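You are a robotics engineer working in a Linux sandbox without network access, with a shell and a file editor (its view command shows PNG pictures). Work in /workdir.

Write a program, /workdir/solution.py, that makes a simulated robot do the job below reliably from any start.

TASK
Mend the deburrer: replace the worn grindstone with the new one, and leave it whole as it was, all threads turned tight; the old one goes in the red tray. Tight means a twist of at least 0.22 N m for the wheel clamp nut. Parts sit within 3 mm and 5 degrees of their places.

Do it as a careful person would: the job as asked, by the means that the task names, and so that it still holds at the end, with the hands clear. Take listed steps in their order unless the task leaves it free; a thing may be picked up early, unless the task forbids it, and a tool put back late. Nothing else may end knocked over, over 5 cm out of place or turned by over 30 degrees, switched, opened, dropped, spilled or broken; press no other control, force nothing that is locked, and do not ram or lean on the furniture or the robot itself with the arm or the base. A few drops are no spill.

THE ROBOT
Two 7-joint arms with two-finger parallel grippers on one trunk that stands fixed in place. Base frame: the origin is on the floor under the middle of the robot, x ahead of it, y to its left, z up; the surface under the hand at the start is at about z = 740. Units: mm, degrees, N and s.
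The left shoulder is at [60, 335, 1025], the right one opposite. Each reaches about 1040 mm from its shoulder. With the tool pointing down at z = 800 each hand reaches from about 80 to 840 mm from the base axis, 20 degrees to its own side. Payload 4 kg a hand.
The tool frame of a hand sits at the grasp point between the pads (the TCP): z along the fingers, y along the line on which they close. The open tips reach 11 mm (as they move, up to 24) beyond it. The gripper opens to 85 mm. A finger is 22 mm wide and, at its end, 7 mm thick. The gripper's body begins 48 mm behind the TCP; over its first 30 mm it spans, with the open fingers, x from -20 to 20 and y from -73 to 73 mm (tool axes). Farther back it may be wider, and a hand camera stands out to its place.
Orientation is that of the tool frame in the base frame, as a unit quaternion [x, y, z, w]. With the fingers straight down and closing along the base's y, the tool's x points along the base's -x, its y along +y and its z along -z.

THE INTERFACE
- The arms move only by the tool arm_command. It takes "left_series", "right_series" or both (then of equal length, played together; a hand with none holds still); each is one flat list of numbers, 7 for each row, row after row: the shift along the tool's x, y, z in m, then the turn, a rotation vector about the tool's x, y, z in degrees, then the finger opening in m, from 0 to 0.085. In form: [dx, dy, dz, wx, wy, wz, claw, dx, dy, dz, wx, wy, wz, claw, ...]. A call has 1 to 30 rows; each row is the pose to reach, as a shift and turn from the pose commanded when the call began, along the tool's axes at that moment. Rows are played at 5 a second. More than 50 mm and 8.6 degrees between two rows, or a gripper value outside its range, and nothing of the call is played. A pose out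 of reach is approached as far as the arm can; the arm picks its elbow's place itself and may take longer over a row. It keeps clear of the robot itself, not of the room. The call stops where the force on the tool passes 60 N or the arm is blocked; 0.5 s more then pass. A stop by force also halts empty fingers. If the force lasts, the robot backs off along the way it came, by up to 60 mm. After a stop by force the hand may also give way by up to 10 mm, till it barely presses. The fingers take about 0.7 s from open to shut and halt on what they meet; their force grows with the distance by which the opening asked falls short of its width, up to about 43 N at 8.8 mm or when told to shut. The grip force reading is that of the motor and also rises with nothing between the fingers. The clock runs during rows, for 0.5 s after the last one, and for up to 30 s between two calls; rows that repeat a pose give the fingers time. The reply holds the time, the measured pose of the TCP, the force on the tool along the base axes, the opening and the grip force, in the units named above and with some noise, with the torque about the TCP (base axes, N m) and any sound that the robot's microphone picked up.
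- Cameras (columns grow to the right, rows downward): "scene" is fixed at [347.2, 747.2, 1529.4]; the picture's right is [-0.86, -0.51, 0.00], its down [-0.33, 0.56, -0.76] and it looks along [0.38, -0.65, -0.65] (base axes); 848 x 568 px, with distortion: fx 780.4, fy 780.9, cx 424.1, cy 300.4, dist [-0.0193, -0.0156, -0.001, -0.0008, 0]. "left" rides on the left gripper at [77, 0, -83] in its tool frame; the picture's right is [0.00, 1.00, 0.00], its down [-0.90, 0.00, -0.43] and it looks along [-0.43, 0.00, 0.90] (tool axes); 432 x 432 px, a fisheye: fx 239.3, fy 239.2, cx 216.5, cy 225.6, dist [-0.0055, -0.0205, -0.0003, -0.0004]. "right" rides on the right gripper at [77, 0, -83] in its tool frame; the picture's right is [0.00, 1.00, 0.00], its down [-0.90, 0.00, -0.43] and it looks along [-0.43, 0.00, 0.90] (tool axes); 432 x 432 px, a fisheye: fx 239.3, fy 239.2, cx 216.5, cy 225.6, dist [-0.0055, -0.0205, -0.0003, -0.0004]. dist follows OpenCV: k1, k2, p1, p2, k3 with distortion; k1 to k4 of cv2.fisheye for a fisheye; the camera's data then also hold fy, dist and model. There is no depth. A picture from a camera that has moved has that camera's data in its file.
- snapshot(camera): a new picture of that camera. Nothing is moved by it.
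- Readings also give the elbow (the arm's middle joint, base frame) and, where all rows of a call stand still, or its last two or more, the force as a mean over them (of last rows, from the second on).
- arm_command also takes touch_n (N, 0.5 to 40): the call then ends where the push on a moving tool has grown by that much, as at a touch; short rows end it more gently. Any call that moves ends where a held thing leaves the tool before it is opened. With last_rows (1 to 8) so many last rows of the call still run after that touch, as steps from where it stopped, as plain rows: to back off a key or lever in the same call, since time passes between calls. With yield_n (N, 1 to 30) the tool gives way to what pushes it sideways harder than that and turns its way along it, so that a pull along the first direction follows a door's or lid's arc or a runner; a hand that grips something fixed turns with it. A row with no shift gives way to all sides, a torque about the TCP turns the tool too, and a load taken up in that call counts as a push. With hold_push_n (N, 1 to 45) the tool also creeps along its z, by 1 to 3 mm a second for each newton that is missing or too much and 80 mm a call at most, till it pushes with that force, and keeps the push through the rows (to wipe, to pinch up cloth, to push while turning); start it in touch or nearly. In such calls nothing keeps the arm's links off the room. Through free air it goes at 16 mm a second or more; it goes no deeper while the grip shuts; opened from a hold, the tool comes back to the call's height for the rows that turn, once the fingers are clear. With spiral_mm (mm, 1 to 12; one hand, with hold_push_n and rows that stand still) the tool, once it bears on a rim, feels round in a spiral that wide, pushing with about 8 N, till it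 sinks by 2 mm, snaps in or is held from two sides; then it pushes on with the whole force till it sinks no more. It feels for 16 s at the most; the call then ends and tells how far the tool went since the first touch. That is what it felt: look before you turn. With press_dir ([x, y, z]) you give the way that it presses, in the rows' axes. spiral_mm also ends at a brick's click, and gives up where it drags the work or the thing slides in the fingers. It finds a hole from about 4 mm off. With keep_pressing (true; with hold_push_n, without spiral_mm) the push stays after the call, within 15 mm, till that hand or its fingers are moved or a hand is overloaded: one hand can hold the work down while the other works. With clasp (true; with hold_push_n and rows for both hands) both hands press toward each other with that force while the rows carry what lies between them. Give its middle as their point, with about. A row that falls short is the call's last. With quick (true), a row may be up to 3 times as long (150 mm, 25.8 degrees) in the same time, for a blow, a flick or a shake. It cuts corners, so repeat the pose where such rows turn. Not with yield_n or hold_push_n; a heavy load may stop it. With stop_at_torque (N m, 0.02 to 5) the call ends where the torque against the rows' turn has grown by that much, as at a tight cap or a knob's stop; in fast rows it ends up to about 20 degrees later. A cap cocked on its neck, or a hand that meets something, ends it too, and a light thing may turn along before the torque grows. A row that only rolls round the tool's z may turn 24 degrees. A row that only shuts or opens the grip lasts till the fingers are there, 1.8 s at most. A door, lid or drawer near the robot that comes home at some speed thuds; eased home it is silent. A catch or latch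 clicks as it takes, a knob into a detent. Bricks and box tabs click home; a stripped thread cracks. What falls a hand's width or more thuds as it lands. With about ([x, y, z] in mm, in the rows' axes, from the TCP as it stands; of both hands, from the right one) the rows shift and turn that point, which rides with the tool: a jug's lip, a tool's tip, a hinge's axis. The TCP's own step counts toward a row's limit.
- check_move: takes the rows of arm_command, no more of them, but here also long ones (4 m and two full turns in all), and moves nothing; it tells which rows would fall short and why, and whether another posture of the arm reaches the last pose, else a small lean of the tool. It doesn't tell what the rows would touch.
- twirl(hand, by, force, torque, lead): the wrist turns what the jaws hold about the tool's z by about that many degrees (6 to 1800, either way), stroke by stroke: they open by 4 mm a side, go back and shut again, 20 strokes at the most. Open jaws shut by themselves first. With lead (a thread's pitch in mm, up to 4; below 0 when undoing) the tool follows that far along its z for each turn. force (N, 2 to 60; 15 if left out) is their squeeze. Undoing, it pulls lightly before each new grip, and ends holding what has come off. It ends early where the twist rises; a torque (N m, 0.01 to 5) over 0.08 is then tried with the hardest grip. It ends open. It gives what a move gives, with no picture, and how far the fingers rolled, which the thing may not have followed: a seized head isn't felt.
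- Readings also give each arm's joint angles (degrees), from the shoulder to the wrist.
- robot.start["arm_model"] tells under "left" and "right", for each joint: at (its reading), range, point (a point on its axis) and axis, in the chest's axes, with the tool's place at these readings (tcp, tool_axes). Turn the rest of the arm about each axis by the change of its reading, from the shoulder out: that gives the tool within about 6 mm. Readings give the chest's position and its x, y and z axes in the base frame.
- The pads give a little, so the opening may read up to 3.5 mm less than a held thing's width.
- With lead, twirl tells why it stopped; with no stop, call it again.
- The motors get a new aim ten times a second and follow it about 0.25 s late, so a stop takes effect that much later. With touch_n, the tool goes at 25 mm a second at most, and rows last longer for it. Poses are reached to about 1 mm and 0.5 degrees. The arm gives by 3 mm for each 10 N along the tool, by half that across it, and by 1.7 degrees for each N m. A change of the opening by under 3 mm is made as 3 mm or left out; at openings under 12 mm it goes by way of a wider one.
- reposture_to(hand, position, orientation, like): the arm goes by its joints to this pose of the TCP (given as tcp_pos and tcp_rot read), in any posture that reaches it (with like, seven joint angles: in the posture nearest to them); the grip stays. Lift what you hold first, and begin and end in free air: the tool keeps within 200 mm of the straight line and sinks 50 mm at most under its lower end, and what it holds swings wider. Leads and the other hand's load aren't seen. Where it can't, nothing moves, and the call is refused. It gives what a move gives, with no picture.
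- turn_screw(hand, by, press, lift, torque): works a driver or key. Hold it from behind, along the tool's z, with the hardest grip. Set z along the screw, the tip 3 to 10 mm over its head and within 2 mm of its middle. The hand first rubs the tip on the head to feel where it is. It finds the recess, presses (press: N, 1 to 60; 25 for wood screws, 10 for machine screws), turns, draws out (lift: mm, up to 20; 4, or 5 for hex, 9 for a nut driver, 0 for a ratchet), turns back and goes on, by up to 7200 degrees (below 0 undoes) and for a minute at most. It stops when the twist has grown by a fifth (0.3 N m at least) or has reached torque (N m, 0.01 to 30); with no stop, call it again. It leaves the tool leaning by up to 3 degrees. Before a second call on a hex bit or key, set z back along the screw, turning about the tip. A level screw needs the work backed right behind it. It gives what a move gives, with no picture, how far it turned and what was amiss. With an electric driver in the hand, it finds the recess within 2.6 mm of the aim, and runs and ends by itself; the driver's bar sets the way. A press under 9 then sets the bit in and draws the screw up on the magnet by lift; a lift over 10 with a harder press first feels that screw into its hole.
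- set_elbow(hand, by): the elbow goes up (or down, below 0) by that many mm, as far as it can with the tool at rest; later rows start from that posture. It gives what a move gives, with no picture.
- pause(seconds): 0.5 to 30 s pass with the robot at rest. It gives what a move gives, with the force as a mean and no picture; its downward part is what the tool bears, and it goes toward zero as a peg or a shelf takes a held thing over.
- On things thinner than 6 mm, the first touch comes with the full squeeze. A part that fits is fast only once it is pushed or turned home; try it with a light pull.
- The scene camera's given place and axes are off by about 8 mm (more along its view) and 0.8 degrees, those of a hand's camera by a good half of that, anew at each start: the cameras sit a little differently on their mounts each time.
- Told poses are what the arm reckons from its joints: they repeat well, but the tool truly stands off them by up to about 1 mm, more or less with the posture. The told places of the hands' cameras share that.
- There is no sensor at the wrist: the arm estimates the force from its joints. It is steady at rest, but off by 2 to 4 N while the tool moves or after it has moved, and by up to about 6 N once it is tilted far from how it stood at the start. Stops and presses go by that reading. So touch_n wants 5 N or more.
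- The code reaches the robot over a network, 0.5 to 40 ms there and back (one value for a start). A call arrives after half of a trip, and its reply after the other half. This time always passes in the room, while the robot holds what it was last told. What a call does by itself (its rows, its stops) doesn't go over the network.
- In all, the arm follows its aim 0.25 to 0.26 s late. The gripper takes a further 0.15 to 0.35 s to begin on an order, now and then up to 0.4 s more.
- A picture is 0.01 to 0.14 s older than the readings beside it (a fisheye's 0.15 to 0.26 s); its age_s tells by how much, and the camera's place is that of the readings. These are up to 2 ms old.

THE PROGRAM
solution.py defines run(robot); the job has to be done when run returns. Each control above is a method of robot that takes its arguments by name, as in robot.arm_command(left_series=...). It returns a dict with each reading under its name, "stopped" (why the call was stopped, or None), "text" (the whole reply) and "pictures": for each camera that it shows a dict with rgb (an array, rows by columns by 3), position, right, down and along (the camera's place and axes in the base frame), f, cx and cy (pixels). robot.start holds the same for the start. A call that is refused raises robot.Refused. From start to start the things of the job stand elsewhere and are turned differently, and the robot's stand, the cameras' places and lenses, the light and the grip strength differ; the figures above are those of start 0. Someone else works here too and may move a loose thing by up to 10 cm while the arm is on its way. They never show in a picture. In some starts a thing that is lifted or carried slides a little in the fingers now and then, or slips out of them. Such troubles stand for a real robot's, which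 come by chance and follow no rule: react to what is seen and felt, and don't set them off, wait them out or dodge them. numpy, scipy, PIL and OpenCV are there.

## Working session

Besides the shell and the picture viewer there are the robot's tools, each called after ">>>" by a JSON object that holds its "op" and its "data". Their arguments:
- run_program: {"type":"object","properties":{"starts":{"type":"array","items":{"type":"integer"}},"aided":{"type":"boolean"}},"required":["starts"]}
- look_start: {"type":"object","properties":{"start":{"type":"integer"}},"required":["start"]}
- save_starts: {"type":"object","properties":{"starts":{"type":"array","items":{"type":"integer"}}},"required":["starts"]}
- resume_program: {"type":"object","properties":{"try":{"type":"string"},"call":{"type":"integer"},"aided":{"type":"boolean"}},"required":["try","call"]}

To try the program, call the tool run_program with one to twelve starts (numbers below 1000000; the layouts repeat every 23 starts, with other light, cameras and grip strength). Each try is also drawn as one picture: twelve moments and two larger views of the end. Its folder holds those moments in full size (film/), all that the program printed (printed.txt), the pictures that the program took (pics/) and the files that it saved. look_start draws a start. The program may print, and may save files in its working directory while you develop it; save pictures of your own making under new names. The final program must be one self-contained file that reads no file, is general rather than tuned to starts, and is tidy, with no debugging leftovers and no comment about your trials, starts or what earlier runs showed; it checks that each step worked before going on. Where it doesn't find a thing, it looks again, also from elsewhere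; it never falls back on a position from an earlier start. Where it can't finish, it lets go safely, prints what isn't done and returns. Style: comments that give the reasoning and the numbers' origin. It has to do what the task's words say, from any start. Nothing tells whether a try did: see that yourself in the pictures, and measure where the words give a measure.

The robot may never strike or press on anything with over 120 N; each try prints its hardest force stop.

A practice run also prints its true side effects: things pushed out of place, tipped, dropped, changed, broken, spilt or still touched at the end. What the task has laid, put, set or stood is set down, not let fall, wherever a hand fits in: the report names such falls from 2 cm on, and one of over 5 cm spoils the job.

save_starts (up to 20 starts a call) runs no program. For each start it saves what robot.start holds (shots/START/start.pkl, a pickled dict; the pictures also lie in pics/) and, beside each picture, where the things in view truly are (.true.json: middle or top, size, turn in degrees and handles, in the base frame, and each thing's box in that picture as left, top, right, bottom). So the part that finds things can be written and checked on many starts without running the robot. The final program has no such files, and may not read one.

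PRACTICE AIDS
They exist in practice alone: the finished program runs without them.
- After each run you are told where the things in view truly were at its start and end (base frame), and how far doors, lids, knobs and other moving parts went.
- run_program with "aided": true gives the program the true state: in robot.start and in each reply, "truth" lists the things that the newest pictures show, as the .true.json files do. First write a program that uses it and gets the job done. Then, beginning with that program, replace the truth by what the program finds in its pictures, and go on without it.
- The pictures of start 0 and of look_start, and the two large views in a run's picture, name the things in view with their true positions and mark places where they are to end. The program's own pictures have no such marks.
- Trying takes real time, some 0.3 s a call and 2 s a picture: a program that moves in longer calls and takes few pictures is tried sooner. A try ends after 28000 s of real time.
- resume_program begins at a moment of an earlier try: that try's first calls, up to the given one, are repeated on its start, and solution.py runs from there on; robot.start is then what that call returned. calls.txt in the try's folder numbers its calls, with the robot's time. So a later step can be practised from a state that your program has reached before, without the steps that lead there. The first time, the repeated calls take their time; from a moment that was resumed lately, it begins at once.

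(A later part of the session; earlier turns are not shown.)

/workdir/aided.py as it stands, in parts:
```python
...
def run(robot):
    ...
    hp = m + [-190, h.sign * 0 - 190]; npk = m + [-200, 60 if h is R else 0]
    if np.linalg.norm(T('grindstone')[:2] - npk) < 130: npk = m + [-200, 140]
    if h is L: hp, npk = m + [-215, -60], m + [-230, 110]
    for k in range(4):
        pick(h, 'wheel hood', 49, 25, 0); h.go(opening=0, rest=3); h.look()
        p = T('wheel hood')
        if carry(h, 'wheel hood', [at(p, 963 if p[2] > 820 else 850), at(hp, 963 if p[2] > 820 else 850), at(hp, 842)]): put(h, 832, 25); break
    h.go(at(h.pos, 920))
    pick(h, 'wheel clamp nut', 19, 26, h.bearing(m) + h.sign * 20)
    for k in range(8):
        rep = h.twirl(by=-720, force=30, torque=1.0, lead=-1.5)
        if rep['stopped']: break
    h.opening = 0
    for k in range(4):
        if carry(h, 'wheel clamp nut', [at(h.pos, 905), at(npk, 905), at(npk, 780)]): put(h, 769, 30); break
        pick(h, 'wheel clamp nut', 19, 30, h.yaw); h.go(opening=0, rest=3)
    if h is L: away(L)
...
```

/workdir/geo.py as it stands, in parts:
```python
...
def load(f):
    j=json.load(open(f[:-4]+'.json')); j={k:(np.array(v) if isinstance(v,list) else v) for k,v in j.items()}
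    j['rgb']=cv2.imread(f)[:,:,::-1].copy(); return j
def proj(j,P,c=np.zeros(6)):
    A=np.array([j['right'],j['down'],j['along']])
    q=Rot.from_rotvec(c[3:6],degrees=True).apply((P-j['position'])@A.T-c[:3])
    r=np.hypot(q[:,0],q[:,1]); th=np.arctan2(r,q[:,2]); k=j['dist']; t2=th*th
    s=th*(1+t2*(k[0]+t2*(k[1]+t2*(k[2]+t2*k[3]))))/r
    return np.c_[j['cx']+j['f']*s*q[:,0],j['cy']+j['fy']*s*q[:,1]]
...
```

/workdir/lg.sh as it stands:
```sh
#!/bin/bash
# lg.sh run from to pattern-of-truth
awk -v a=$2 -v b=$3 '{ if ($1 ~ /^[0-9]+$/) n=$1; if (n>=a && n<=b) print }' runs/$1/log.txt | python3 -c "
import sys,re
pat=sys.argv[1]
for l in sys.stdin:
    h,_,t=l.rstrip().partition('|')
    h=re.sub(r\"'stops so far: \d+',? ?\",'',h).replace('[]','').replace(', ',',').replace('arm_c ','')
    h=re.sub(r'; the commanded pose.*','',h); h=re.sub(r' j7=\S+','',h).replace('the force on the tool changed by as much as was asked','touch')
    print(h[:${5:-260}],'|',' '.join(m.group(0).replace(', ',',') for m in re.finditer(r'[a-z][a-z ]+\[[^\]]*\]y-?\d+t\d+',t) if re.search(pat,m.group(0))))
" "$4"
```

```bash
cd /workdir; ./lg.sh 009_start24 0 100 clamp | sed 's/wheel clamp//' | grep -v snap | cut -c1-150
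```

```text
1 311.1 l [654.6,10.2,882.2] [170.7,0.3,-0.3] F[-0.2,-1.0,1.0] w44.4 g0.0    |  [655,10,863]y-85t0
2 312.1 l [655.5,9.4,882.4] [170.7,0.0,0.2] F[-0.5,-0.7,0.6] w44.4 g0.1    |  [655,10,863]y-85t0
3 313.0 l [654.6,10.2,882.4] [170.7,0.0,0.2] F[-0.7,-0.7,0.6] w44.4 g0.1    |  [655,10,863]y-85t0
4 314.9 l [654.8,9.3,881.8] [170.6,-0.1,0.1] F[-0.6,-3.3,0.6] w28.8 g27.7    |  [655,10,863]y-85t0
7 318.1 l [655.4,9.7,883.8] [170.7,-0.1,0.0] F[-1.2,-0.8,-0.5] w28.8 g27.9    |  [655,10,865]y-84t0
8 320.2 l [655.1,10.2,884.2] [170.7,-0.2,0.0] F[-0.6,-0.3,-1.3] w28.8 g27.9    |  [655,11,866]y-84t0
9 321.5 l [655.1,10.1,884.3] [170.7,-0.2,0.0] F[-0.7,-0.3,-1.4] w28.8 g28.0    |  [655,11,866]y-84t0
10 322.9 l [655.1,10.1,885.8] [170.7,-0.2,0.0] F[-0.5,-0.3,-1.3] w28.8 g28.0    |  [655,11,867]y-84t0
11 324.2 l [654.9,10.1,886.7] [170.7,-0.2,0.0] F[-0.7,-0.2,-1.4] w28.8 g27.7    |  [655,11,868]y-84t0
12 325.5 l [654.9,10.1,887.8] [170.7,-0.2,0.0] F[-0.7,-0.1,-1.7] w28.8 g27.8    |  [655,11,869]y-84t0
13 326.9 l [655.0,10.1,888.4] [170.7,-0.2,0.0] F[-0.9,-0.2,-1.3] w28.8 g27.9    |  [655,11,870]y-84t0
14 328.2 l [654.8,10.3,889.5] [170.7,-0.2,0.0] F[-0.8,-0.1,-1.3] w28.8 g28.1    |  [655,11,871]y-84t0
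15 329.6 l [654.9,10.3,890.9] [170.7,-0.2,0.0] F[-0.8,0.2,-1.3] w28.8 g27.5    |  [655,11,872]y-84t0
16 330.9 l [654.9,10.2,891.5] [170.7,-0.2,0.0] F[-0.8,0.1,-1.4] w28.8 g27.7    |  [655,11,873]y-84t0
17 332.2 l [654.8,10.2,892.6] [170.7,-0.2,0.0] F[-0.7,0.1,-1.4] w28.8 g27.7    |  [655,11,874]y-84t0
18 333.6 l [654.9,10.4,893.3] [170.7,-0.2,0.0] F[-0.9,0.2,-1.4] w28.8 g28.0    |  [655,11,875]y-84t0
21 336.0 l [654.8,9.6,881.7] [170.6,-0.2,0.0] F[0.8,-2.1,-1.4] w28.8 g27.7 {'touch_n': 8}   |  [655,10,863]y-85t0
24 338.8 l [655.1,9.4,882.5] [-149.9,-0.3,-0.1] F[-0.1,-3.5,1.7] w29.7 g27.9    |  [655,10,863]y-82t0
27 341.2 l [655.1,9.4,882.5] [-149.9,-0.3,0.1] F[0.2,-4.5,0.4] w29.7 g28.3    |  [655,10,863]y-82t0
28 342.6 l [655.1,9.4,882.5] [-149.7,-0.3,0.1] F[1.7,-4.3,-0.9] w29.7 g27.7    |  [655,10,863]y-82t0
29 343.9 l [655.0,9.9,885.0] [-149.4,-0.3,-0.2] F[-0.9,-2.8,1.5] w29.7 g28.0    |  [655,11,866]y-82t0
30 345.2 l [655.1,10.0,885.8] [-149.4,-0.3,-0.3] F[-1.0,-2.0,0.7] w29.7 g27.7    |  [655,11,866]y-82t0
31 346.6 l [655.1,9.9,887.0] [-149.4,-0.3,-0.3] F[-1.1,-1.5,1.1] w29.7 g28.0    |  [655,11,868]y-82t0
32 347.9 l [655.2,10.1,887.8] [-149.4,-0.3,-0.3] F[-1.1,-1.1,1.1] w29.7 g28.3    |  [655,11,868]y-82t0
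33 349.2 l [655.1,9.9,888.9] [-149.4,-0.3,-0.3] F[-1.3,-1.0,1.2] w29.7 g27.5    |  [655,11,870]y-82t0
34 350.6 l [655.0,10.0,889.7] [-149.4,-0.3,-0.3] F[-1.2,-1.0,1.4] w29.7 g28.1    |  [655,11,870]y-82t0
35 351.9 l [654.9,9.9,890.7] [-149.4,-0.3,-0.3] F[-1.5,-0.7,1.3] w29.7 g27.5    |  [655,11,871]y-82t0
36 353.2 l [655.0,10.2,892.3] [-149.4,-0.3,-0.3] F[-1.5,-0.5,1.4] w29.7 g27.7    |  [655,11,873]y-82t0
37 354.6 l [655.1,10.0,892.6] [-149.4,-0.3,-0.3] F[-1.3,-0.7,1.5] w29.7 g28.2    |  [655,11,873]y-82t0
38 355.9 l [655.0,10.2,894.0] [-149.4,-0.3,-0.3] F[-1.4,-0.7,1.4] w29.7 g28.0    |  [655,11,875]y-82t0
41 358.4 l [655.0,9.4,882.4] [-149.4,-0.3,-0.2] F[-1.2,-1.2,2.6] w29.7 g28.1 {'touch_n': 8}   |  [655,10,863]y-82t0
44 362.5 l [654.9,9.5,882.1] [120.7,-0.1,0.1] F[-0.9,-0.3,2.0] w29.7 g27.5    |  [655,10,863]y-171t0
47 364.9 l [654.9,9.5,882.1] [120.7,-0.1,0.1] F[-0.7,-0.1,-0.8] w29.7 g27.3    |  [655,10,863]y-171t0
48 366.2 l [654.8,9.5,882.1] [120.7,-0.1,-0.1] F[-0.8,-0.1,-3.8] w29.7 g28.1    |  [655,10,863]y-171t0
49 367.6 l [654.9,9.5,882.1] [120.7,-0.1,-0.1] F[-1.1,0.0,-6.5] w29.7 g27.7    |  [655,10,863]y-171t0
50 368.9 l [654.9,9.5,882.1] [120.7,-0.1,-0.1] F[-1.2,0.0,-8.8] w29.7 g28.5    |  [655,10,863]y-171t0
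51 370.2 l [654.9,9.5,882.1] [120.7,-0.1,0.1] F[-0.9,-0.1,-10.0] w29.7 g27.6    |  [655,10,863]y-171t0
52 372.4 l [655.0,9.5,882.4] [-179.3,-0.3,0.1] F[0.0,-1.6,-9.8] w29.7 g27.5    |  [655,10,863]y-111t0
55 375.6 l [654.8,9.9,887.3] [-119.1,-0.1,-0.2] F[-0.2,-0.3,-1.1] w29.7 g27.7    |  [655,11,868]y-50t1
58 378.0 l [655.1,10.3,888.1] [-119.2,-0.1,-0.2] F[-0.2,-0.5,-1.2] w29.7 g27.8    |  [655,11,869]y-50t1
59 379.3 l [655.0,10.1,888.9] [-119.2,-0.1,-0.2] F[-0.1,-0.5,-1.2] w29.7 g28.2    |  [655,11,869]y-50t1
60 380.7 l [655.0,10.3,890.1] [-119.2,-0.1,-0.2] F[-0.2,-0.6,-1.2] w29.7 g27.9    |  [655,11,870]y-50t1
61 382.0 l [655.1,10.3,890.8] [-119.2,-0.1,-0.2] F[-0.4,-0.5,-0.8] w29.7 g27.9    |  [655,11,871]y-50t1
62 383.4 l [655.0,10.0,892.0] [-119.2,-0.1,-0.2] F[-0.2,-0.4,-0.8] w29.7 g27.3    |  [655,11,872]y-50t1
```

```bash
cd /workdir
cat > data.py <<'E'
import pickle,numpy as np,os
def shots(run):
    """yield (call no, camera, picture dict, last readings, truth dict)"""
    st,log=pickle.load(open(f'runs/{run}/log.pkl','rb')); last=st; out=[]
    for n,name,kw,rep in log:
        if 'left_tcp_pos' in rep: last=rep
        if name=='snapshot':
            c=kw['camera']; out.append((n,c,rep['pictures'][c],last,{t['name']:t for t in rep.get('truth',[]) if 'centre' in t}))
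    return st,out
E
cat > dims.py <<'E'
from geo import *
from data import shots
import sys
def circ(c,r,z,n,a0=0,a1=360):
    a=np.radians(np.linspace(a0,a1,n,endpoint=False)); N=np.c_[np.cos(a),np.sin(a),0*a]
    return np.r_[c,z]+r*N,N
def line(p,q,N,n):
    return np.linspace(p,q,n),np.tile(N,(n,1)).astype(float)
names=['Rh','zh','ye','Re','ze','Rk','zk','px0','px1','py','Rp','zp']
g0=np.array([39,875,54,10,822,12.3,897,-76,76,84,3,836.])
def model(g):
    Rh,zh,ye,Re,ze,Rk,zk,px0,px1,py,Rp,zp=g
    parts=[circ([0,0],Rh,zh,60),circ([0,ye],Re,ze,16,0,180),circ([0,-ye],Re,ze,16,180,360),circ([0,0],Rk,zk,24),
      line([px0,-78,810],[px0,-38,810],[-1,0,0],10),line([px0,78,810],[px0,38,810],[-1,0,0],10),line([px1,-78,810],[px1,78,810],[1,0,0],24),
      line([-70,py,810],[70,py,810],[0,1,0],24),line([-70,-py,810],[70,-py,810],[0,-1,0],24),circ([0,ye],Rp,zp,8),circ([0,-ye],Rp,zp,8)]
    return np.vstack([p[0] for p in parts]),np.vstack([p[1] for p in parts]),np.concatenate([[i]*len(p[0]) for i,p in enumerate(parts)])
def hidden(P,eye,c,r,z0,z1):
    d=eye-P; t0=np.clip((z0-P[:,2])/d[:,2],0,1); t1=np.clip((z1-P[:,2])/d[:,2],0,1)
    t=np.clip(-((P[:,:2]-c)*d[:,:2]).sum(1)/(d[:,:2]**2).sum(1),t0,t1)
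    return (np.linalg.norm(P[:,:2]+t[:,None]*d[:,:2]-c,axis=1)<r)&(t1>t0+1e-3)
def world(P,m): return Rot.from_euler('z',m[2],degrees=True).apply(P)+[m[0],m[1],0]
def measure(j,g,m,c,R):
    P,N,k=model(g); W=world(P,m); uv=proj(j,W,c)
    T=np.c_[-N[:,1],N[:,0],N[:,2]]; t=proj(j,world(P+.3*T,m),c)-uv; t/=np.linalg.norm(t,axis=1)[:,None]; n=np.c_[t[:,1],-t[:,0]]
    n*=np.sign(((proj(j,world(P+.3*N,m),c)-uv)*n).sum(1))[:,None]
    eye=j['position']; ok=~hidden(W,eye,m[:2],41,810,875)|(k==0)|(k==3); ok&=~hidden(W,eye,m[:2],14,875,898)|(k==3)
    facing=((eye-W)*Rot.from_euler('z',m[2],degrees=True).apply(N)).sum(1)>0
    ok&=~(facing&np.isin(k,[1,2,4,5,6,7,8])) if FAR else True
    ok&=(uv[:,1]<262)|(abs(uv[:,0]-216)<62)&(uv[:,1]<370)
    s=np.arange(-R,R+.01,.5); q=uv[:,None]+s[None,:,None]*n[:,None]
    im=cv2.GaussianBlur(j['rgb'].astype(np.float32),(0,0),.7); pr=cv2.remap(im,q[...,0].astype(np.float32),q[...,1].astype(np.float32),cv2.INTER_CUBIC)
    d=pr[:,2:]-pr[:,:-2]; G=np.linalg.norm(d,axis=2)
    G=np.where(np.isin(k,[0,1,2])[:,None],np.maximum(-(d[...,0]-d[...,2]),0),G)
    G=np.where(np.isin(k,[4,5,6,7,8])[:,None],np.maximum(d[...,0]+d[...,1]-d[...,2],0),G)
    i=np.clip(G.argmax(1),1,G.shape[1]-2); r=np.arange(len(G)); a,b,cc=G[r,i-1],G[r,i],G[r,i+1]
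    off=s[1:-1][i]+.5*np.clip(.5*(a-cc)/np.minimum(a-2*b+cc,-1e-3),-1,1)
    ok&=b>6
    return ok,uv+off[:,None]*n,n,k
FAR=False
sets=[]
for run in ['006_start1','006_start2','006_start3','006_start6','006_start9','006_start13','007_start24','007_start25','007_start26','007_start29','007_start32','007_start36']:
    st,sh=shots(run)
    for side in('left','right'):
        v=[s for s in sh[:14] if s[1]==side]
        t=[s[4]['wheel hood']['centre'] for s in v][0]
        sets.append(dict(run=run,side=side,v=[s[2] for s in v],t=np.array(t[:2]),x=np.r_[t[0],t[1],0,np.zeros(6)]))
g=g0.copy()
def res(S,x,g):
    P=world(model(g)[0],x[:3]); return np.concatenate([((proj(j,P[ok],x[3:])-q[ok])*n[ok]).sum(1) for j,(ok,q,n,k) in zip(S['v'],S['m'])])
for it,R in enumerate([14,10,6,3,2.5,2,2,2]):
    H=np.zeros((len(g),)*2); B=np.zeros(len(g))
    for S in sets:
        S['m']=[measure(j,g,S['x'][:3],S['x'][3:],R) for j in S['v']]
        f=least_squares(lambda x:np.r_[res(S,x,g),x[3:6]/4*.5,x[6:]/.5*.5],S['x'],loss='cauchy',f_scale=max(R/5,.4),max_nfev=8); S['x']=f.x
        r=res(S,f.x,g); w=1/np.sqrt(1+(r/.5)**2); Jx=np.array([(res(S,f.x+e*1e-2,g)-r)*100 for e in np.eye(9)]).T*w[:,None]; Jg=np.array([(res(S,f.x,g+e*1e-2)-r)*100 for e in np.eye(len(g))]).T*w[:,None]
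        Jg-=Jx@np.linalg.lstsq(Jx,Jg,rcond=None)[0]; H+=Jg.T@Jg; B+=Jg.T@(r*w); S['r']=r
    if it>=3: g=g-np.linalg.solve(H+1e-2*np.eye(len(g)),B); print({n:round(float(v),2) for n,v in zip(names,g)})
for S in sets: print(S['run'],S['side'],np.round(S['x'][:2]-S['t'],2),round(S['x'][2],2),np.round(S['x'][3:],2),'mad',np.median(abs(S['r'])).round(2),len(S['r']))
K=np.concatenate([k[ok] for S in sets for ok,q,n,k in S['m']]); r=np.concatenate([S['r'] for S in sets])
print([(int(k),np.median(r[K==k]).round(2),np.median(abs(r[K==k])).round(2)) for k in np.unique(K)])
import pickle; pickle.dump({(S['run'],S['side']):S['x'] for S in sets},open('cal0.pkl','wb'))
E
time python3 dims.py | sed 's/np.float64//g'
```

```text
{'Rh': 38.88, 'zh': 874.79, 'ye': 53.66, 'Re': 10.06, 'ze': 823.49, 'Rk': 11.95, 'zk': 895.89, 'px0': -75.22, 'px1': 79.16, 'py': 84.63, 'Rp': 2.75, 'zp': 836.62}
{'Rh': 38.86, 'zh': 874.75, 'ye': 53.6, 'Re': 10.1, 'ze': 824.03, 'Rk': 11.9, 'zk': 895.75, 'px0': -75.02, 'px1': 79.72, 'py': 84.75, 'Rp': 2.69, 'zp': 836.75}
{'Rh': 38.86, 'zh': 874.75, 'ye': 53.58, 'Re': 10.12, 'ze': 824.24, 'Rk': 11.88, 'zk': 895.71, 'px0': -74.96, 'px1': 79.86, 'py': 84.8, 'Rp': 2.67, 'zp': 836.78}
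{'Rh': 38.86, 'zh': 874.75, 'ye': 53.58, 'Re': 10.12, 'ze': 824.34, 'Rk': 11.88, 'zk': 895.7, 'px0': -74.94, 'px1': 79.91, 'py': 84.83, 'Rp': 2.67, 'zp': 836.78}
{'Rh': 38.87, 'zh': 874.76, 'ye': 53.58, 'Re': 10.12, 'ze': 824.4, 'Rk': 11.88, 'zk': 895.7, 'px0': -74.94, 'px1': 79.93, 'py': 84.84, 'Rp': 2.67, 'zp': 836.79}
006_start1 left [ 0.75 -0.3 ] -0.1 [-4.59 -1.5  -6.07 -0.   -0.11  0.01] mad 0.28 1330
006_start1 right [-0.93  0.02] -0.0 [ 0.74  0.74  1.6  -0.06  0.3  -0.66] mad 0.22 1335
006_start2 left [-1.03 -1.17] 0.11 [-0.69 -1.7  -2.98 -0.07 -0.45 -0.09] mad 0.21 1263
006_start2 right [-0.86  1.47] -0.04 [-0.26  0.55  2.35  0.41 -0.06 -0.39] mad 0.22 1337
006_start3 left [0.71 0.78] 0.05 [ 0.77  2.9   0.75 -0.31 -0.48  0.21] mad 0.27 1343
006_start3 right [-0.23 -1.13] 0.15 [-1.95 -2.81  3.94  0.36  0.38 -0.38] mad 0.27 1307
006_start6 left [0.54 0.88] 0.22 [ 1.85 -2.42  4.55  0.46 -0.19  0.02] mad 0.2 1332
006_start6 right [ 0.03 -1.02] 0.16 [ 0.92  3.36  3.17 -0.04 -0.33  0.51] mad 0.21 1336
006_start9 left [1.9  0.91] -0.52 [ 2.    1.64  5.97 -0.19 -0.11 -0.9 ] mad 0.28 1343
006_start9 right [-0.62 -1.51] 0.03 [ 7.27 -0.81 -0.96  0.48 -0.15 -0.35] mad 0.21 1358
006_start13 left [1.88 0.05] 0.08 [-2.95 -0.01 -4.1  -0.18  0.07 -0.25] mad 0.31 1311
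006_start13 right [-1.1  -0.35] 0.43 [-3.86 -1.44  3.05  0.65 -0.05  0.4 ] mad 0.23 1329
007_start24 left [-1.41 -1.3 ] -0.02 [ 0.61 -0.05  3.36 -0.54 -0.24  0.01] mad 0.23 1329
007_start24 right [0.72 0.82] -0.23 [ 0.73  5.24  4.78 -0.01 -0.69 -0.12] mad 0.25 1361
007_start25 left [-0.52  1.89] -0.07 [ 3.9  -2.82  1.56  0.52  0.   -0.2 ] mad 0.23 1254
007_start25 right [ 0.23 -1.15] -0.02 [ 5.91 -0.58 -0.74  0.6  -0.66 -0.24] mad 0.25 1334
007_start26 left [-0.4  -1.48] 0.23 [ 1.68  5.    8.38  0.45 -0.48 -0.18] mad 0.21 1346
007_start26 right [-1.24  1.48] 0.05 [-2.28  0.05  7.63 -0.31 -0.14 -0.1 ] mad 0.23 1330
007_start29 left [-0.94 -0.25] 0.35 [-0.38 -2.76 11.42  0.23  0.37  0.12] mad 0.27 1306
007_start29 right [1.46 0.64] 0.22 [-0.29  2.51 -6.77  0.16 -0.24  0.16] mad 0.23 1339
007_start32 left [-2.05 -1.96] -0.38 [-5.95 -4.73 -2.31 -0.03 -0.29  0.3 ] mad 0.21 1322
007_start32 right [1.03 0.87] -0.09 [-0.28  1.59  3.03  0.28 -0.3  -0.14] mad 0.22 1334
007_start36 left [-2.15  0.88] 0.14 [ 0.67  1.09 -8.88  0.27  0.06  0.05] mad 0.27 1334
007_start36 right [1.01 0.78] 0.26 [ 0.12 -1.45 -0.84  0.48 -0.67  0.44] mad 0.23 1341
[(0, (-0.02), (0.26)), (1, (0.0), (0.33)), (2, (-0.02), (0.3)), (3, (-0.01), (0.25)), (4, (0.17), (0.28)), (5, (-0.14), (0.23)), (6, (-0.02), (0.17)), (7, (-0.05), (0.23)), (8, (0.01), (0.18)), (9, (0.01), (0.19)), (10, (0.01), (0.27))]
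real	0m28.010s
user	0m51.308s
sys	0m0.779s
```

```bash
cd /workdir; ls; echo ------; cat motion.py; echo ------; cat aided.py; echo ------; cat dev_tail.py
```

```text
aided.py
cal0.pkl
data.py
dev_tail.py
dims.py
geo.py
lg.sh
lib0.py
mont.py
motion.py
ov.py
pics
runs
shots
solution.py
start0
t1.py
t2.py
------
import numpy as np
import cv2
from scipy.spatial.transform import Rotation as Rot

DOWN = Rot.from_quat([0, 1, 0, 0])
UP = np.array([0.0, 0.0, 1.0])
WRIST = 309.5
REACH = 730.0


def attitude(yaw, lean=0.0):
    return Rot.from_euler("ZY", [yaw, -lean], degrees=True) * DOWN


def at(xy, z):
    return np.array([xy[0], xy[1], z], float)


class Hand:
    def __init__(self, robot, side):
        self.robot, self.side = robot, side
        self.sign = 1 if side == "left" else -1
        self.shoulder = np.array([60.0, 335.0 * self.sign, 1025.0])
        self.opening = 85.0
        self.reply = robot.start
        self.adopt()

    def read(self, name):
        return self.reply[f"{self.side}_{name}"]

    def measured(self):
        return np.array(self.read("tcp_pos"), float), Rot.from_quat(self.read("tcp_rot"))

    def bearing(self, xy):
        return np.degrees(np.arctan2(xy[1] - self.shoulder[1], xy[0] - self.shoulder[0]))

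    def adopt(self):
        self.pos, self.rot = self.measured()
        yaw, pitch, _ = (self.rot * DOWN.inv()).as_euler("ZYX", degrees=True)
        rough = self.bearing(self.pos) + self.sign * (180 - self.read("joint angles")[6])
        self.yaw, self.lean = yaw + 360 * round((rough - yaw) / 360), -pitch

    def reaches(self, pos, yaw=0.0, lean=0.0):
        wrist = pos - attitude(yaw, lean).apply([0, 0, WRIST])
        return np.linalg.norm(wrist - self.shoulder) <= REACH

    def go(self, pos=None, yaw=None, lean=None, opening=None, step=35.0, rest=0, **options):
        goal = np.r_[self.pos if pos is None else pos, self.yaw if yaw is None else yaw,
                     self.lean if lean is None else lean]
        if opening is not None:
            self.opening = opening
        while True:
            begin = np.r_[self.pos, self.yaw, self.lean]
            way = goal - begin
            count = int(max(1, np.ceil(np.linalg.norm(way[:3]) / step), np.ceil(np.hypot(*way[3:]) / 7.5)))
            now = min(count, 20)
            rows = []
            for i in list(range(1, now + 1)) + [now] * (rest if now == count else 0):
                pose = begin + way * i / count
                turn = self.rot.inv() * attitude(*pose[3:])
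                rows += [*self.rot.inv().apply(pose[:3] - self.pos) / 1000,
                         *turn.as_rotvec(degrees=True), self.opening / 1000]
            self.reply = self.robot.arm_command(**{self.side + "_series": [float(v) for v in rows]}, **options)
            self.pos, self.yaw, self.lean = pose[:3], pose[3], pose[4]
            self.rot = attitude(self.yaw, self.lean)
            pos, rot = self.measured()
            astray = np.linalg.norm(pos - self.pos) > 3 or np.degrees((rot.inv() * self.rot).magnitude()) > 2
            if self.reply["stopped"] or astray or "hold_push_n" in options:
                self.adopt()
                return False
            if now == count:
                return True

    def settle(self, pos, yaw=None, lean=None):
        self.go(pos, yaw, lean, rest=1)
        for _ in range(3):
            now, rot = self.measured()
            if np.linalg.norm((now - self.pos)[:2]) < 0.45 and np.degrees((rot.inv() * self.rot).magnitude()) < 0.35:
                break
            goal = self.pos, self.yaw, self.lean
            self.pos = self.pos + 0.7 * (now - self.pos)
            self.rot = self.rot * Rot.from_rotvec(0.7 * (self.rot.inv() * rot).as_rotvec())
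            self.go(*goal, rest=1)

    def look(self):
        self.reply = self.robot.pause(seconds=0.5)
        shot = self.robot.snapshot(camera=self.side)
        self.reply = {**self.reply, 'truth': shot.get('truth', [])}
        return shot

    def twirl(self, **how):
        self.reply = self.robot.twirl(hand=self.side, **how)
        self.adopt()
        return self.reply
------

KNOWN = {}
def run(robot):
    L, R = Hand(robot, 'left'), Hand(robot, 'right')
    def T(name, rep=None):
        for t in (rep or {}).get('truth', []):
            if 'centre' in t: KNOWN[t['name']] = t
        return np.array(KNOWN[name]['centre'])
    def see(h, name):
        return T(name, h.look())
    m = T('wheel hood', robot.start)[:2]
    def away(h):
        h.go(at(h.pos, max(h.pos[2], 900)))
        h.go(np.array([380, 400 * h.sign, 1000]), h.sign * 30, 0, 85)
    main, other = (L, R) if m[1] > -15 else (R, L)
    for h, o in ((other, main), (main, other)):
        away(o)
        phi = h.bearing(m); u = np.array([np.cos(np.radians(phi)), np.sin(np.radians(phi))])
        for back, z, psi, lean in [(60, 1000, 25, 0), (0, 940, 25, 0), (0, 940, 110, 0), (0, 940, 195, 0), (0, 940, 60, 0), (10, 935, 25, 20), (0, 920, 25, 0)]:
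            while not h.reaches(at(m - back * u, z), phi + h.sign * psi, lean): back += 5
            h.go(at(m - back * u, z), phi + h.sign * psi, lean); h.look()
    def pick(h, name, dz, w, yaw, lean=0):
        for k in range(4):
            p = T(name, h.reply)
            z = max(p[2] + dz + 50, 860)
            h.go(at(h.pos, max(h.pos[2], 910))); h.go(at(p, max(z, h.pos[2] - 20)), yaw, lean, 85); p = see(h, name)
            h.go(at(p, p[2] + dz + 40)); p = see(h, name)
            if np.linalg.norm(p[:2] - h.pos[:2]) > 5: print('MOVED', name); continue
            h.go(at(p, p[2] + dz), opening=w + 20, step=12); h.settle(at(p, p[2] + dz)); p = see(h, name)
            if np.linalg.norm(p[:2] - h.pos[:2]) > 5: print('MOVED late', name); continue
            return
    def carry(h, name, pts):
        for p in pts:
            ok = h.go(p, step=25); q = see(h, name)
            print('carry', name, np.round(q - h.measured()[0], 1), KNOWN[name]['tilt'], KNOWN[name]['yaw'], h.read('width'), ok, h.reply['stopped'])
            if h.read('width') < 15 or not ok:
                robot.snapshot(camera='scene'); print('LOST', name, q, KNOWN[name]['tilt']); return False
        return True
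    def put(h, z, w):
        h.go(at(h.pos, z - 4), step=4, touch_n=8)
        if h.pos[2] > z + 2.5:
            print('high', h.pos, z); h.go(rest=3, hold_push_n=10, spiral_mm=4); print('now', h.pos)
        h.go(opening=w + 18, rest=3); h.look(); h.go(h.pos + 50 * UP); h.look()
    h = main
    hp = m + [-190, h.sign * 0 - 190]; npk = m + [-200, 60 if h is R else 0]
    if np.linalg.norm(T('grindstone')[:2] - npk) < 130: npk = m + [-200, 140]
    if h is L: hp, npk = m + [-215, -60], m + [-230, 110]
    for k in range(4):
        pick(h, 'wheel hood', 49, 25, 0); h.go(opening=0, rest=3); h.look()
        p = T('wheel hood')
        if carry(h, 'wheel hood', [at(p, 963 if p[2] > 820 else 850), at(hp, 963 if p[2] > 820 else 850), at(hp, 842)]): put(h, 832, 25); break
    h.go(at(h.pos, 920))
    pick(h, 'wheel clamp nut', 19, 26, h.bearing(m) + h.sign * 20)
    for k in range(8):
        rep = h.twirl(by=-720, force=30, torque=1.0, lead=-1.5)
        if rep['stopped']: break
    h.opening = 0
    for k in range(4):
        if carry(h, 'wheel clamp nut', [at(h.pos, 905), at(npk, 905), at(npk, 780)]): put(h, 769, 30); break
        pick(h, 'wheel clamp nut', 19, 30, h.yaw); h.go(opening=0, rest=3)
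    if h is L: away(L)
    lean = 0 if R.reaches(at(m, 905)) else 15
    for k in range(4):
        pick(R, 'worn grindstone', 16, 56, 0, lean); R.go(opening=0, rest=3); R.look()
        if not carry(R, 'worn grindstone', [at(R.pos, 900), at(T('red tray', R.reply), 900)]): continue
        if carry(R, 'worn grindstone', [at(T('red tray', R.reply), 850), at(T('red tray', R.reply), 782)]): put(R, 770, 56); break
    s = T('grindstone'); h = L if s[1] > m[1] + 60 else main
    if h is L: away(R)
    lean = 0 if h.reaches(at(m, 905)) and h.reaches(at(s, 905)) else 15
    yaw = 270 if abs(s[1] - m[1]) < 165 and abs(s[0] - m[0]) < 100 else h.bearing(s) + h.sign * 25
    if yaw == 270: lean = 0
    for k in range(4):
        pick(h, 'grindstone', 16, 56, yaw, lean); h.go(opening=0, rest=3); h.look()
        if carry(h, 'grindstone', [at(h.pos, 800), at(h.pos, 900), at(m, 900)]):
            h.settle(at(m - (T('grindstone')[:2] - h.measured()[0][:2]), 892)); h.look(); put(h, 850, 56); break
    if h is not main: away(h)
    h = main
    for k in range(4):
        pick(h, 'wheel clamp nut', 19, 30, h.bearing(m) + h.sign * 35); h.go(opening=0, rest=3); h.look()
        if carry(h, 'wheel clamp nut', [at(h.pos, 800), at(h.pos, 905), at(m, 905)]): break
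    h.settle(at(m, 895)); h.look(); h.go(at(m, 878), step=4, touch_n=8)
    if h.pos[2] > 885: print('high', h.pos); h.go(rest=3, hold_push_n=10, spiral_mm=4); print('now', h.pos)
    h.look()
    for k in range(6):
        rep = h.twirl(by=720, force=20, torque=0.45, lead=1.5); h.opening = 46; h.look()
        if rep['stopped']: break
    for k in range(4):
        pick(h, 'wheel hood', 49, 25, 0); h.go(opening=0, rest=3); h.look()
        if carry(h, 'wheel hood', [at(h.pos, 860), at(h.pos, 963), at(m, 963)]):
            h.settle(at(m, 934)); h.look(); put(h, 902, 25); break
    away(h)
------


# ---- development wrapper: logs every call
import pickle as _pickle
class _Proxy:
    def __init__(s, robot):
        s._r = robot; s.start = robot.start; s.Refused = robot.Refused; s.log = []; s.n = 0; s.lines = []
    def __getattr__(s, name):
        f = getattr(s._r, name)
        def g(**kw):
            rep = f(**kw); s.n += 1
            side = kw.get('hand') or kw.get('camera') or ('left' if 'left_series' in kw else 'right' if 'right_series' in kw else None)
            s.log.append((s.n, name, kw, {k: v for k, v in rep.items() if k not in ('text',)}))
            if side in ('left', 'right') and name != 'check_move' and side + '_tcp_pos' in rep:
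                e = (Rot.from_quat(rep[side + '_tcp_rot']) * DOWN.inv()).as_euler('ZYX', degrees=True)
                opt = {k: v for k, v in kw.items() if 'series' not in k and k not in ('hand', 'camera')}
                tr = ' '.join(f"{t['name'][:12]}{[round(x) for x in t['centre']]}y{t['yaw']:.0f}t{t['tilt']}" for t in rep.get('truth', []) if 'centre' in t and 'leaflet' not in t['name'])
                extra = [l for l in rep['text'].split('\n') if not l.startswith(('left_', 'right_', 'chest', 'clock', 'right joints', 'left joints', 'taken'))]
                s.lines.append(f"{s.n} {rep['clock']} {name[:5]} {side[0]} {rep[side+'_tcp_pos']} {np.round(e,1).tolist()} F{rep[side+'_force']} w{rep[side+'_width']} g{rep[side+'_finger_force']} j7={rep[side+'_joint angles'][6]} {opt or ''} {extra or ''} | {tr}")
            elif name == 'snapshot':
                s.lines.append(f"{s.n} snap {side} | " + ' '.join(f"{t['name'][:12]}{[round(x) for x in t['centre']]}y{t['yaw']:.0f}t{t['tilt']}" for t in rep.get('truth', []) if 'centre' in t and 'leaflet' not in t['name']))
            return rep
        return g
_run = run
def run(robot):
    p = _Proxy(robot)
    import builtins
    def _print(*a):
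        p.lines.append('>> ' + ' '.join(map(str, a))); s = ' '.join(map(str, a)); builtins.print(p.n, s) if not s.startswith(('carry', '.')) else None
    globals()['print'] = _print
    try:
        _run(p)
    finally:
        open('log.txt', 'w').write('\n'.join(p.lines) + '\n')
        _pickle.dump((p.start, p.log), open('log.pkl', 'wb'))
```

```bash
cd /workdir; cat geo.py; echo ------; cat data.py; echo ------; cat dims.py; echo -----; cat lg.sh; cat mont.py; ls runs 2>/dev/null | head -50
```

```text
import numpy as np, cv2, json
from scipy.spatial.transform import Rotation as Rot
from scipy.optimize import least_squares
from scipy.ndimage import map_coordinates
def load(f):
    j=json.load(open(f[:-4]+'.json')); j={k:(np.array(v) if isinstance(v,list) else v) for k,v in j.items()}
    j['rgb']=cv2.imread(f)[:,:,::-1].copy(); return j
def proj(j,P,c=np.zeros(6)):
    A=np.array([j['right'],j['down'],j['along']])
    q=Rot.from_rotvec(c[3:6],degrees=True).apply((P-j['position'])@A.T-c[:3])
    r=np.hypot(q[:,0],q[:,1]); th=np.arctan2(r,q[:,2]); k=j['dist']; t2=th*th
    s=th*(1+t2*(k[0]+t2*(k[1]+t2*(k[2]+t2*k[3]))))/r
    return np.c_[j['cx']+j['f']*s*q[:,0],j['cy']+j['fy']*s*q[:,1]]
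def rect(j,z,cx,cy,half,res,c=np.zeros(6)):
    g=np.arange(-half,half,res); Y,X=np.meshgrid(cy+g,cx+g)
    uv=proj(j,np.c_[X.ravel(),Y.ravel(),np.full(X.size,z)],c).astype(np.float32).reshape(len(g),len(g),2)
    return cv2.remap(j['rgb'],uv[...,0],uv[...,1],cv2.INTER_CUBIC)
def grid(im,half,res,step=10):
    im=im.copy()
    for v in np.arange(-half//step*step,half,step):
        p=int(round((v+half)/res)); col=(0,255,0) if v==0 else (0,160,255)
        im[p:p+1,::6]=col; im[::6,p:p+1]=col
    return im
------
import pickle,numpy as np,os
def shots(run):
    """yield (call no, camera, picture dict, last readings, truth dict)"""
    st,log=pickle.load(open(f'runs/{run}/log.pkl','rb')); last=st; out=[]
    for n,name,kw,rep in log:
        if 'left_tcp_pos' in rep: last=rep
        if name=='snapshot':
            c=kw['camera']; out.append((n,c,rep['pictures'][c],last,{t['name']:t for t in rep.get('truth',[]) if 'centre' in t}))
    return st,out
------
from geo import *
from data import shots
import sys
def circ(c,r,z,n,a0=0,a1=360):
    a=np.radians(np.linspace(a0,a1,n,endpoint=False)); N=np.c_[np.cos(a),np.sin(a),0*a]
    return np.r_[c,z]+r*N,N
def line(p,q,N,n):
    return np.linspace(p,q,n),np.tile(N,(n,1)).astype(float)
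names=['Rh','zh','ye','Re','ze','Rk','zk','px0','px1','py','Rp','zp']
g0=np.array([39,875,54,10,822,12.3,897,-76,76,84,3,836.])
def model(g):
    Rh,zh,ye,Re,ze,Rk,zk,px0,px1,py,Rp,zp=g
    parts=[circ([0,0],Rh,zh,60),circ([0,ye],Re,ze,16,0,180),circ([0,-ye],Re,ze,16,180,360),circ([0,0],Rk,zk,24),
      line([px0,-78,810],[px0,-38,810],[-1,0,0],10),line([px0,78,810],[px0,38,810],[-1,0,0],10),line([px1,-78,810],[px1,78,810],[1,0,0],24),
      line([-70,py,810],[70,py,810],[0,1,0],24),line([-70,-py,810],[70,-py,810],[0,-1,0],24),circ([0,ye],Rp,zp,8),circ([0,-ye],Rp,zp,8)]
    return np.vstack([p[0] for p in parts]),np.vstack([p[1] for p in parts]),np.concatenate([[i]*len(p[0]) for i,p in enumerate(parts)])
def hidden(P,eye,c,r,z0,z1):
    d=eye-P; t0=np.clip((z0-P[:,2])/d[:,2],0,1); t1=np.clip((z1-P[:,2])/d[:,2],0,1)
    t=np.clip(-((P[:,:2]-c)*d[:,:2]).sum(1)/(d[:,:2]**2).sum(1),t0,t1)
    return (np.linalg.norm(P[:,:2]+t[:,None]*d[:,:2]-c,axis=1)<r)&(t1>t0+1e-3)
def world(P,m): return Rot.from_euler('z',m[2],degrees=True).apply(P)+[m[0],m[1],0]
def measure(j,g,m,c,R):
    P,N,k=model(g); W=world(P,m); uv=proj(j,W,c)
    T=np.c_[-N[:,1],N[:,0],N[:,2]]; t=proj(j,world(P+.3*T,m),c)-uv; t/=np.linalg.norm(t,axis=1)[:,None]; n=np.c_[t[:,1],-t[:,0]]
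    n*=np.sign(((proj(j,world(P+.3*N,m),c)-uv)*n).sum(1))[:,None]
    eye=j['position']; ok=~hidden(W,eye,m[:2],41,810,875)|(k==0)|(k==3); ok&=~hidden(W,eye,m[:2],14,875,898)|(k==3)
    facing=((eye-W)*Rot.from_euler('z',m[2],degrees=True).apply(N)).sum(1)>0
    ok&=~(facing&np.isin(k,[1,2,4,5,6,7,8])) if FAR else True
    ok&=(uv[:,1]<262)|(abs(uv[:,0]-216)<62)&(uv[:,1]<370)
    s=np.arange(-R,R+.01,.5); q=uv[:,None]+s[None,:,None]*n[:,None]
    im=cv2.GaussianBlur(j['rgb'].astype(np.float32),(0,0),.7); pr=cv2.remap(im,q[...,0].astype(np.float32),q[...,1].astype(np.float32),cv2.INTER_CUBIC)
    d=pr[:,2:]-pr[:,:-2]; G=np.linalg.norm(d,axis=2)
    G=np.where(np.isin(k,[0,1,2])[:,None],np.maximum(-(d[...,0]-d[...,2]),0),G)
    G=np.where(np.isin(k,[4,5,6,7,8])[:,None],np.maximum(d[...,0]+d[...,1]-d[...,2],0),G)
    i=np.clip(G.argmax(1),1,G.shape[1]-2); r=np.arange(len(G)); a,b,cc=G[r,i-1],G[r,i],G[r,i+1]
    off=s[1:-1][i]+.5*np.clip(.5*(a-cc)/np.minimum(a-2*b+cc,-1e-3),-1,1)
    ok&=b>6
    return ok,uv+off[:,None]*n,n,k
FAR=False
sets=[]
for run in ['006_start1','006_start2','006_start3','006_start6','006_start9','006_start13','007_start24','007_start25','007_start26','007_start29','007_start32','007_start36']:
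    st,sh=shots(run)
    for side in('left','right'):
        v=[s for s in sh[:14] if s[1]==side]
        t=[s[4]['wheel hood']['centre'] for s in v][0]
        sets.append(dict(run=run,side=side,v=[s[2] for s in v],t=np.array(t[:2]),x=np.r_[t[0],t[1],0,np.zeros(6)]))
g=g0.copy()
def res(S,x,g):
    P=world(model(g)[0],x[:3]); return np.concatenate([((proj(j,P[ok],x[3:])-q[ok])*n[ok]).sum(1) for j,(ok,q,n,k) in zip(S['v'],S['m'])])
for it,R in enumerate([14,10,6,3,2.5,2,2,2]):
    H=np.zeros((len(g),)*2); B=np.zeros(len(g))
    for S in sets:
        S['m']=[measure(j,g,S['x'][:3],S['x'][3:],R) for j in S['v']]
        f=least_squares(lambda x:np.r_[res(S,x,g),x[3:6]/4*.5,x[6:]/.5*.5],S['x'],loss='cauchy',f_scale=max(R/5,.4),max_nfev=8); S['x']=f.x
        r=res(S,f.x,g); w=1/np.sqrt(1+(r/.5)**2); Jx=np.array([(res(S,f.x+e*1e-2,g)-r)*100 for e in np.eye(9)]).T*w[:,None]; Jg=np.array([(res(S,f.x,g+e*1e-2)-r)*100 for e in np.eye(len(g))]).T*w[:,None]
        Jg-=Jx@np.linalg.lstsq(Jx,Jg,rcond=None)[0]; H+=Jg.T@Jg; B+=Jg.T@(r*w); S['r']=r
    if it>=3: g=g-np.linalg.solve(H+1e-2*np.eye(len(g)),B); print({n:round(float(v),2) for n,v in zip(names,g)})
for S in sets: print(S['run'],S['side'],np.round(S['x'][:2]-S['t'],2),round(S['x'][2],2),np.round(S['x'][3:],2),'mad',np.median(abs(S['r'])).round(2),len(S['r']))
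K=np.concatenate([k[ok] for S in sets for ok,q,n,k in S['m']]); r=np.concatenate([S['r'] for S in sets])
print([(int(k),np.median(r[K==k]).round(2),np.median(abs(r[K==k])).round(2)) for k in np.unique(K)])
import pickle; pickle.dump({(S['run'],S['side']):S['x'] for S in sets},open('cal0.pkl','wb'))
-----
#!/bin/bash
# lg.sh run from to pattern-of-truth
awk -v a=$2 -v b=$3 '{ if ($1 ~ /^[0-9]+$/) n=$1; if (n>=a && n<=b) print }' runs/$1/log.txt | python3 -c "
import sys,re
pat=sys.argv[1]
for l in sys.stdin:
    h,_,t=l.rstrip().partition('|')
    h=re.sub(r\"'stops so far: \d+',? ?\",'',h).replace('[]','').replace(', ',',').replace('arm_c ','')
    h=re.sub(r'; the commanded pose.*','',h); h=re.sub(r' j7=\S+','',h).replace('the force on the tool changed by as much as was asked','touch')
    print(h[:${5:-260}],'|',' '.join(m.group(0).replace(', ',',') for m in re.finditer(r'[a-z][a-z ]+\[[^\]]*\]y-?\d+t\d+',t) if re.search(pat,m.group(0))))
" "$4"
import sys,cv2,numpy as np
out=sys.argv[1]; cols=int(sys.argv[2]); sc=float(sys.argv[3])
ims=[]
for f in sys.argv[4:]:
    im=cv2.imread(f); h=int(432*sc); im=cv2.resize(im,(h if im.shape[1]==432 else int(im.shape[1]*h/im.shape[0]),h),interpolation=cv2.INTER_CUBIC)
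    cv2.putText(im,'/'.join(f.split('/')[-3:]).replace('pics/',''),(4,14),0,0.45,(0,255,0),1); ims.append(im)
W=max(i.shape[1] for i in ims); ims=[np.pad(i,((0,0),(0,W-i.shape[1]),(0,0))) for i in ims]
while len(ims)%cols: ims.append(ims[0]*0)
cv2.imwrite(out,np.vstack([np.hstack(ims[i:i+cols]) for i in range(0,len(ims),cols)]))
002_start0
003_start0
004_start0
005_start0
006_start1
006_start13
006_start2
006_start3
006_start6
006_start9
007_start24
007_start25
007_start26
007_start29
007_start32
007_start36
008_start3
009_start24
```

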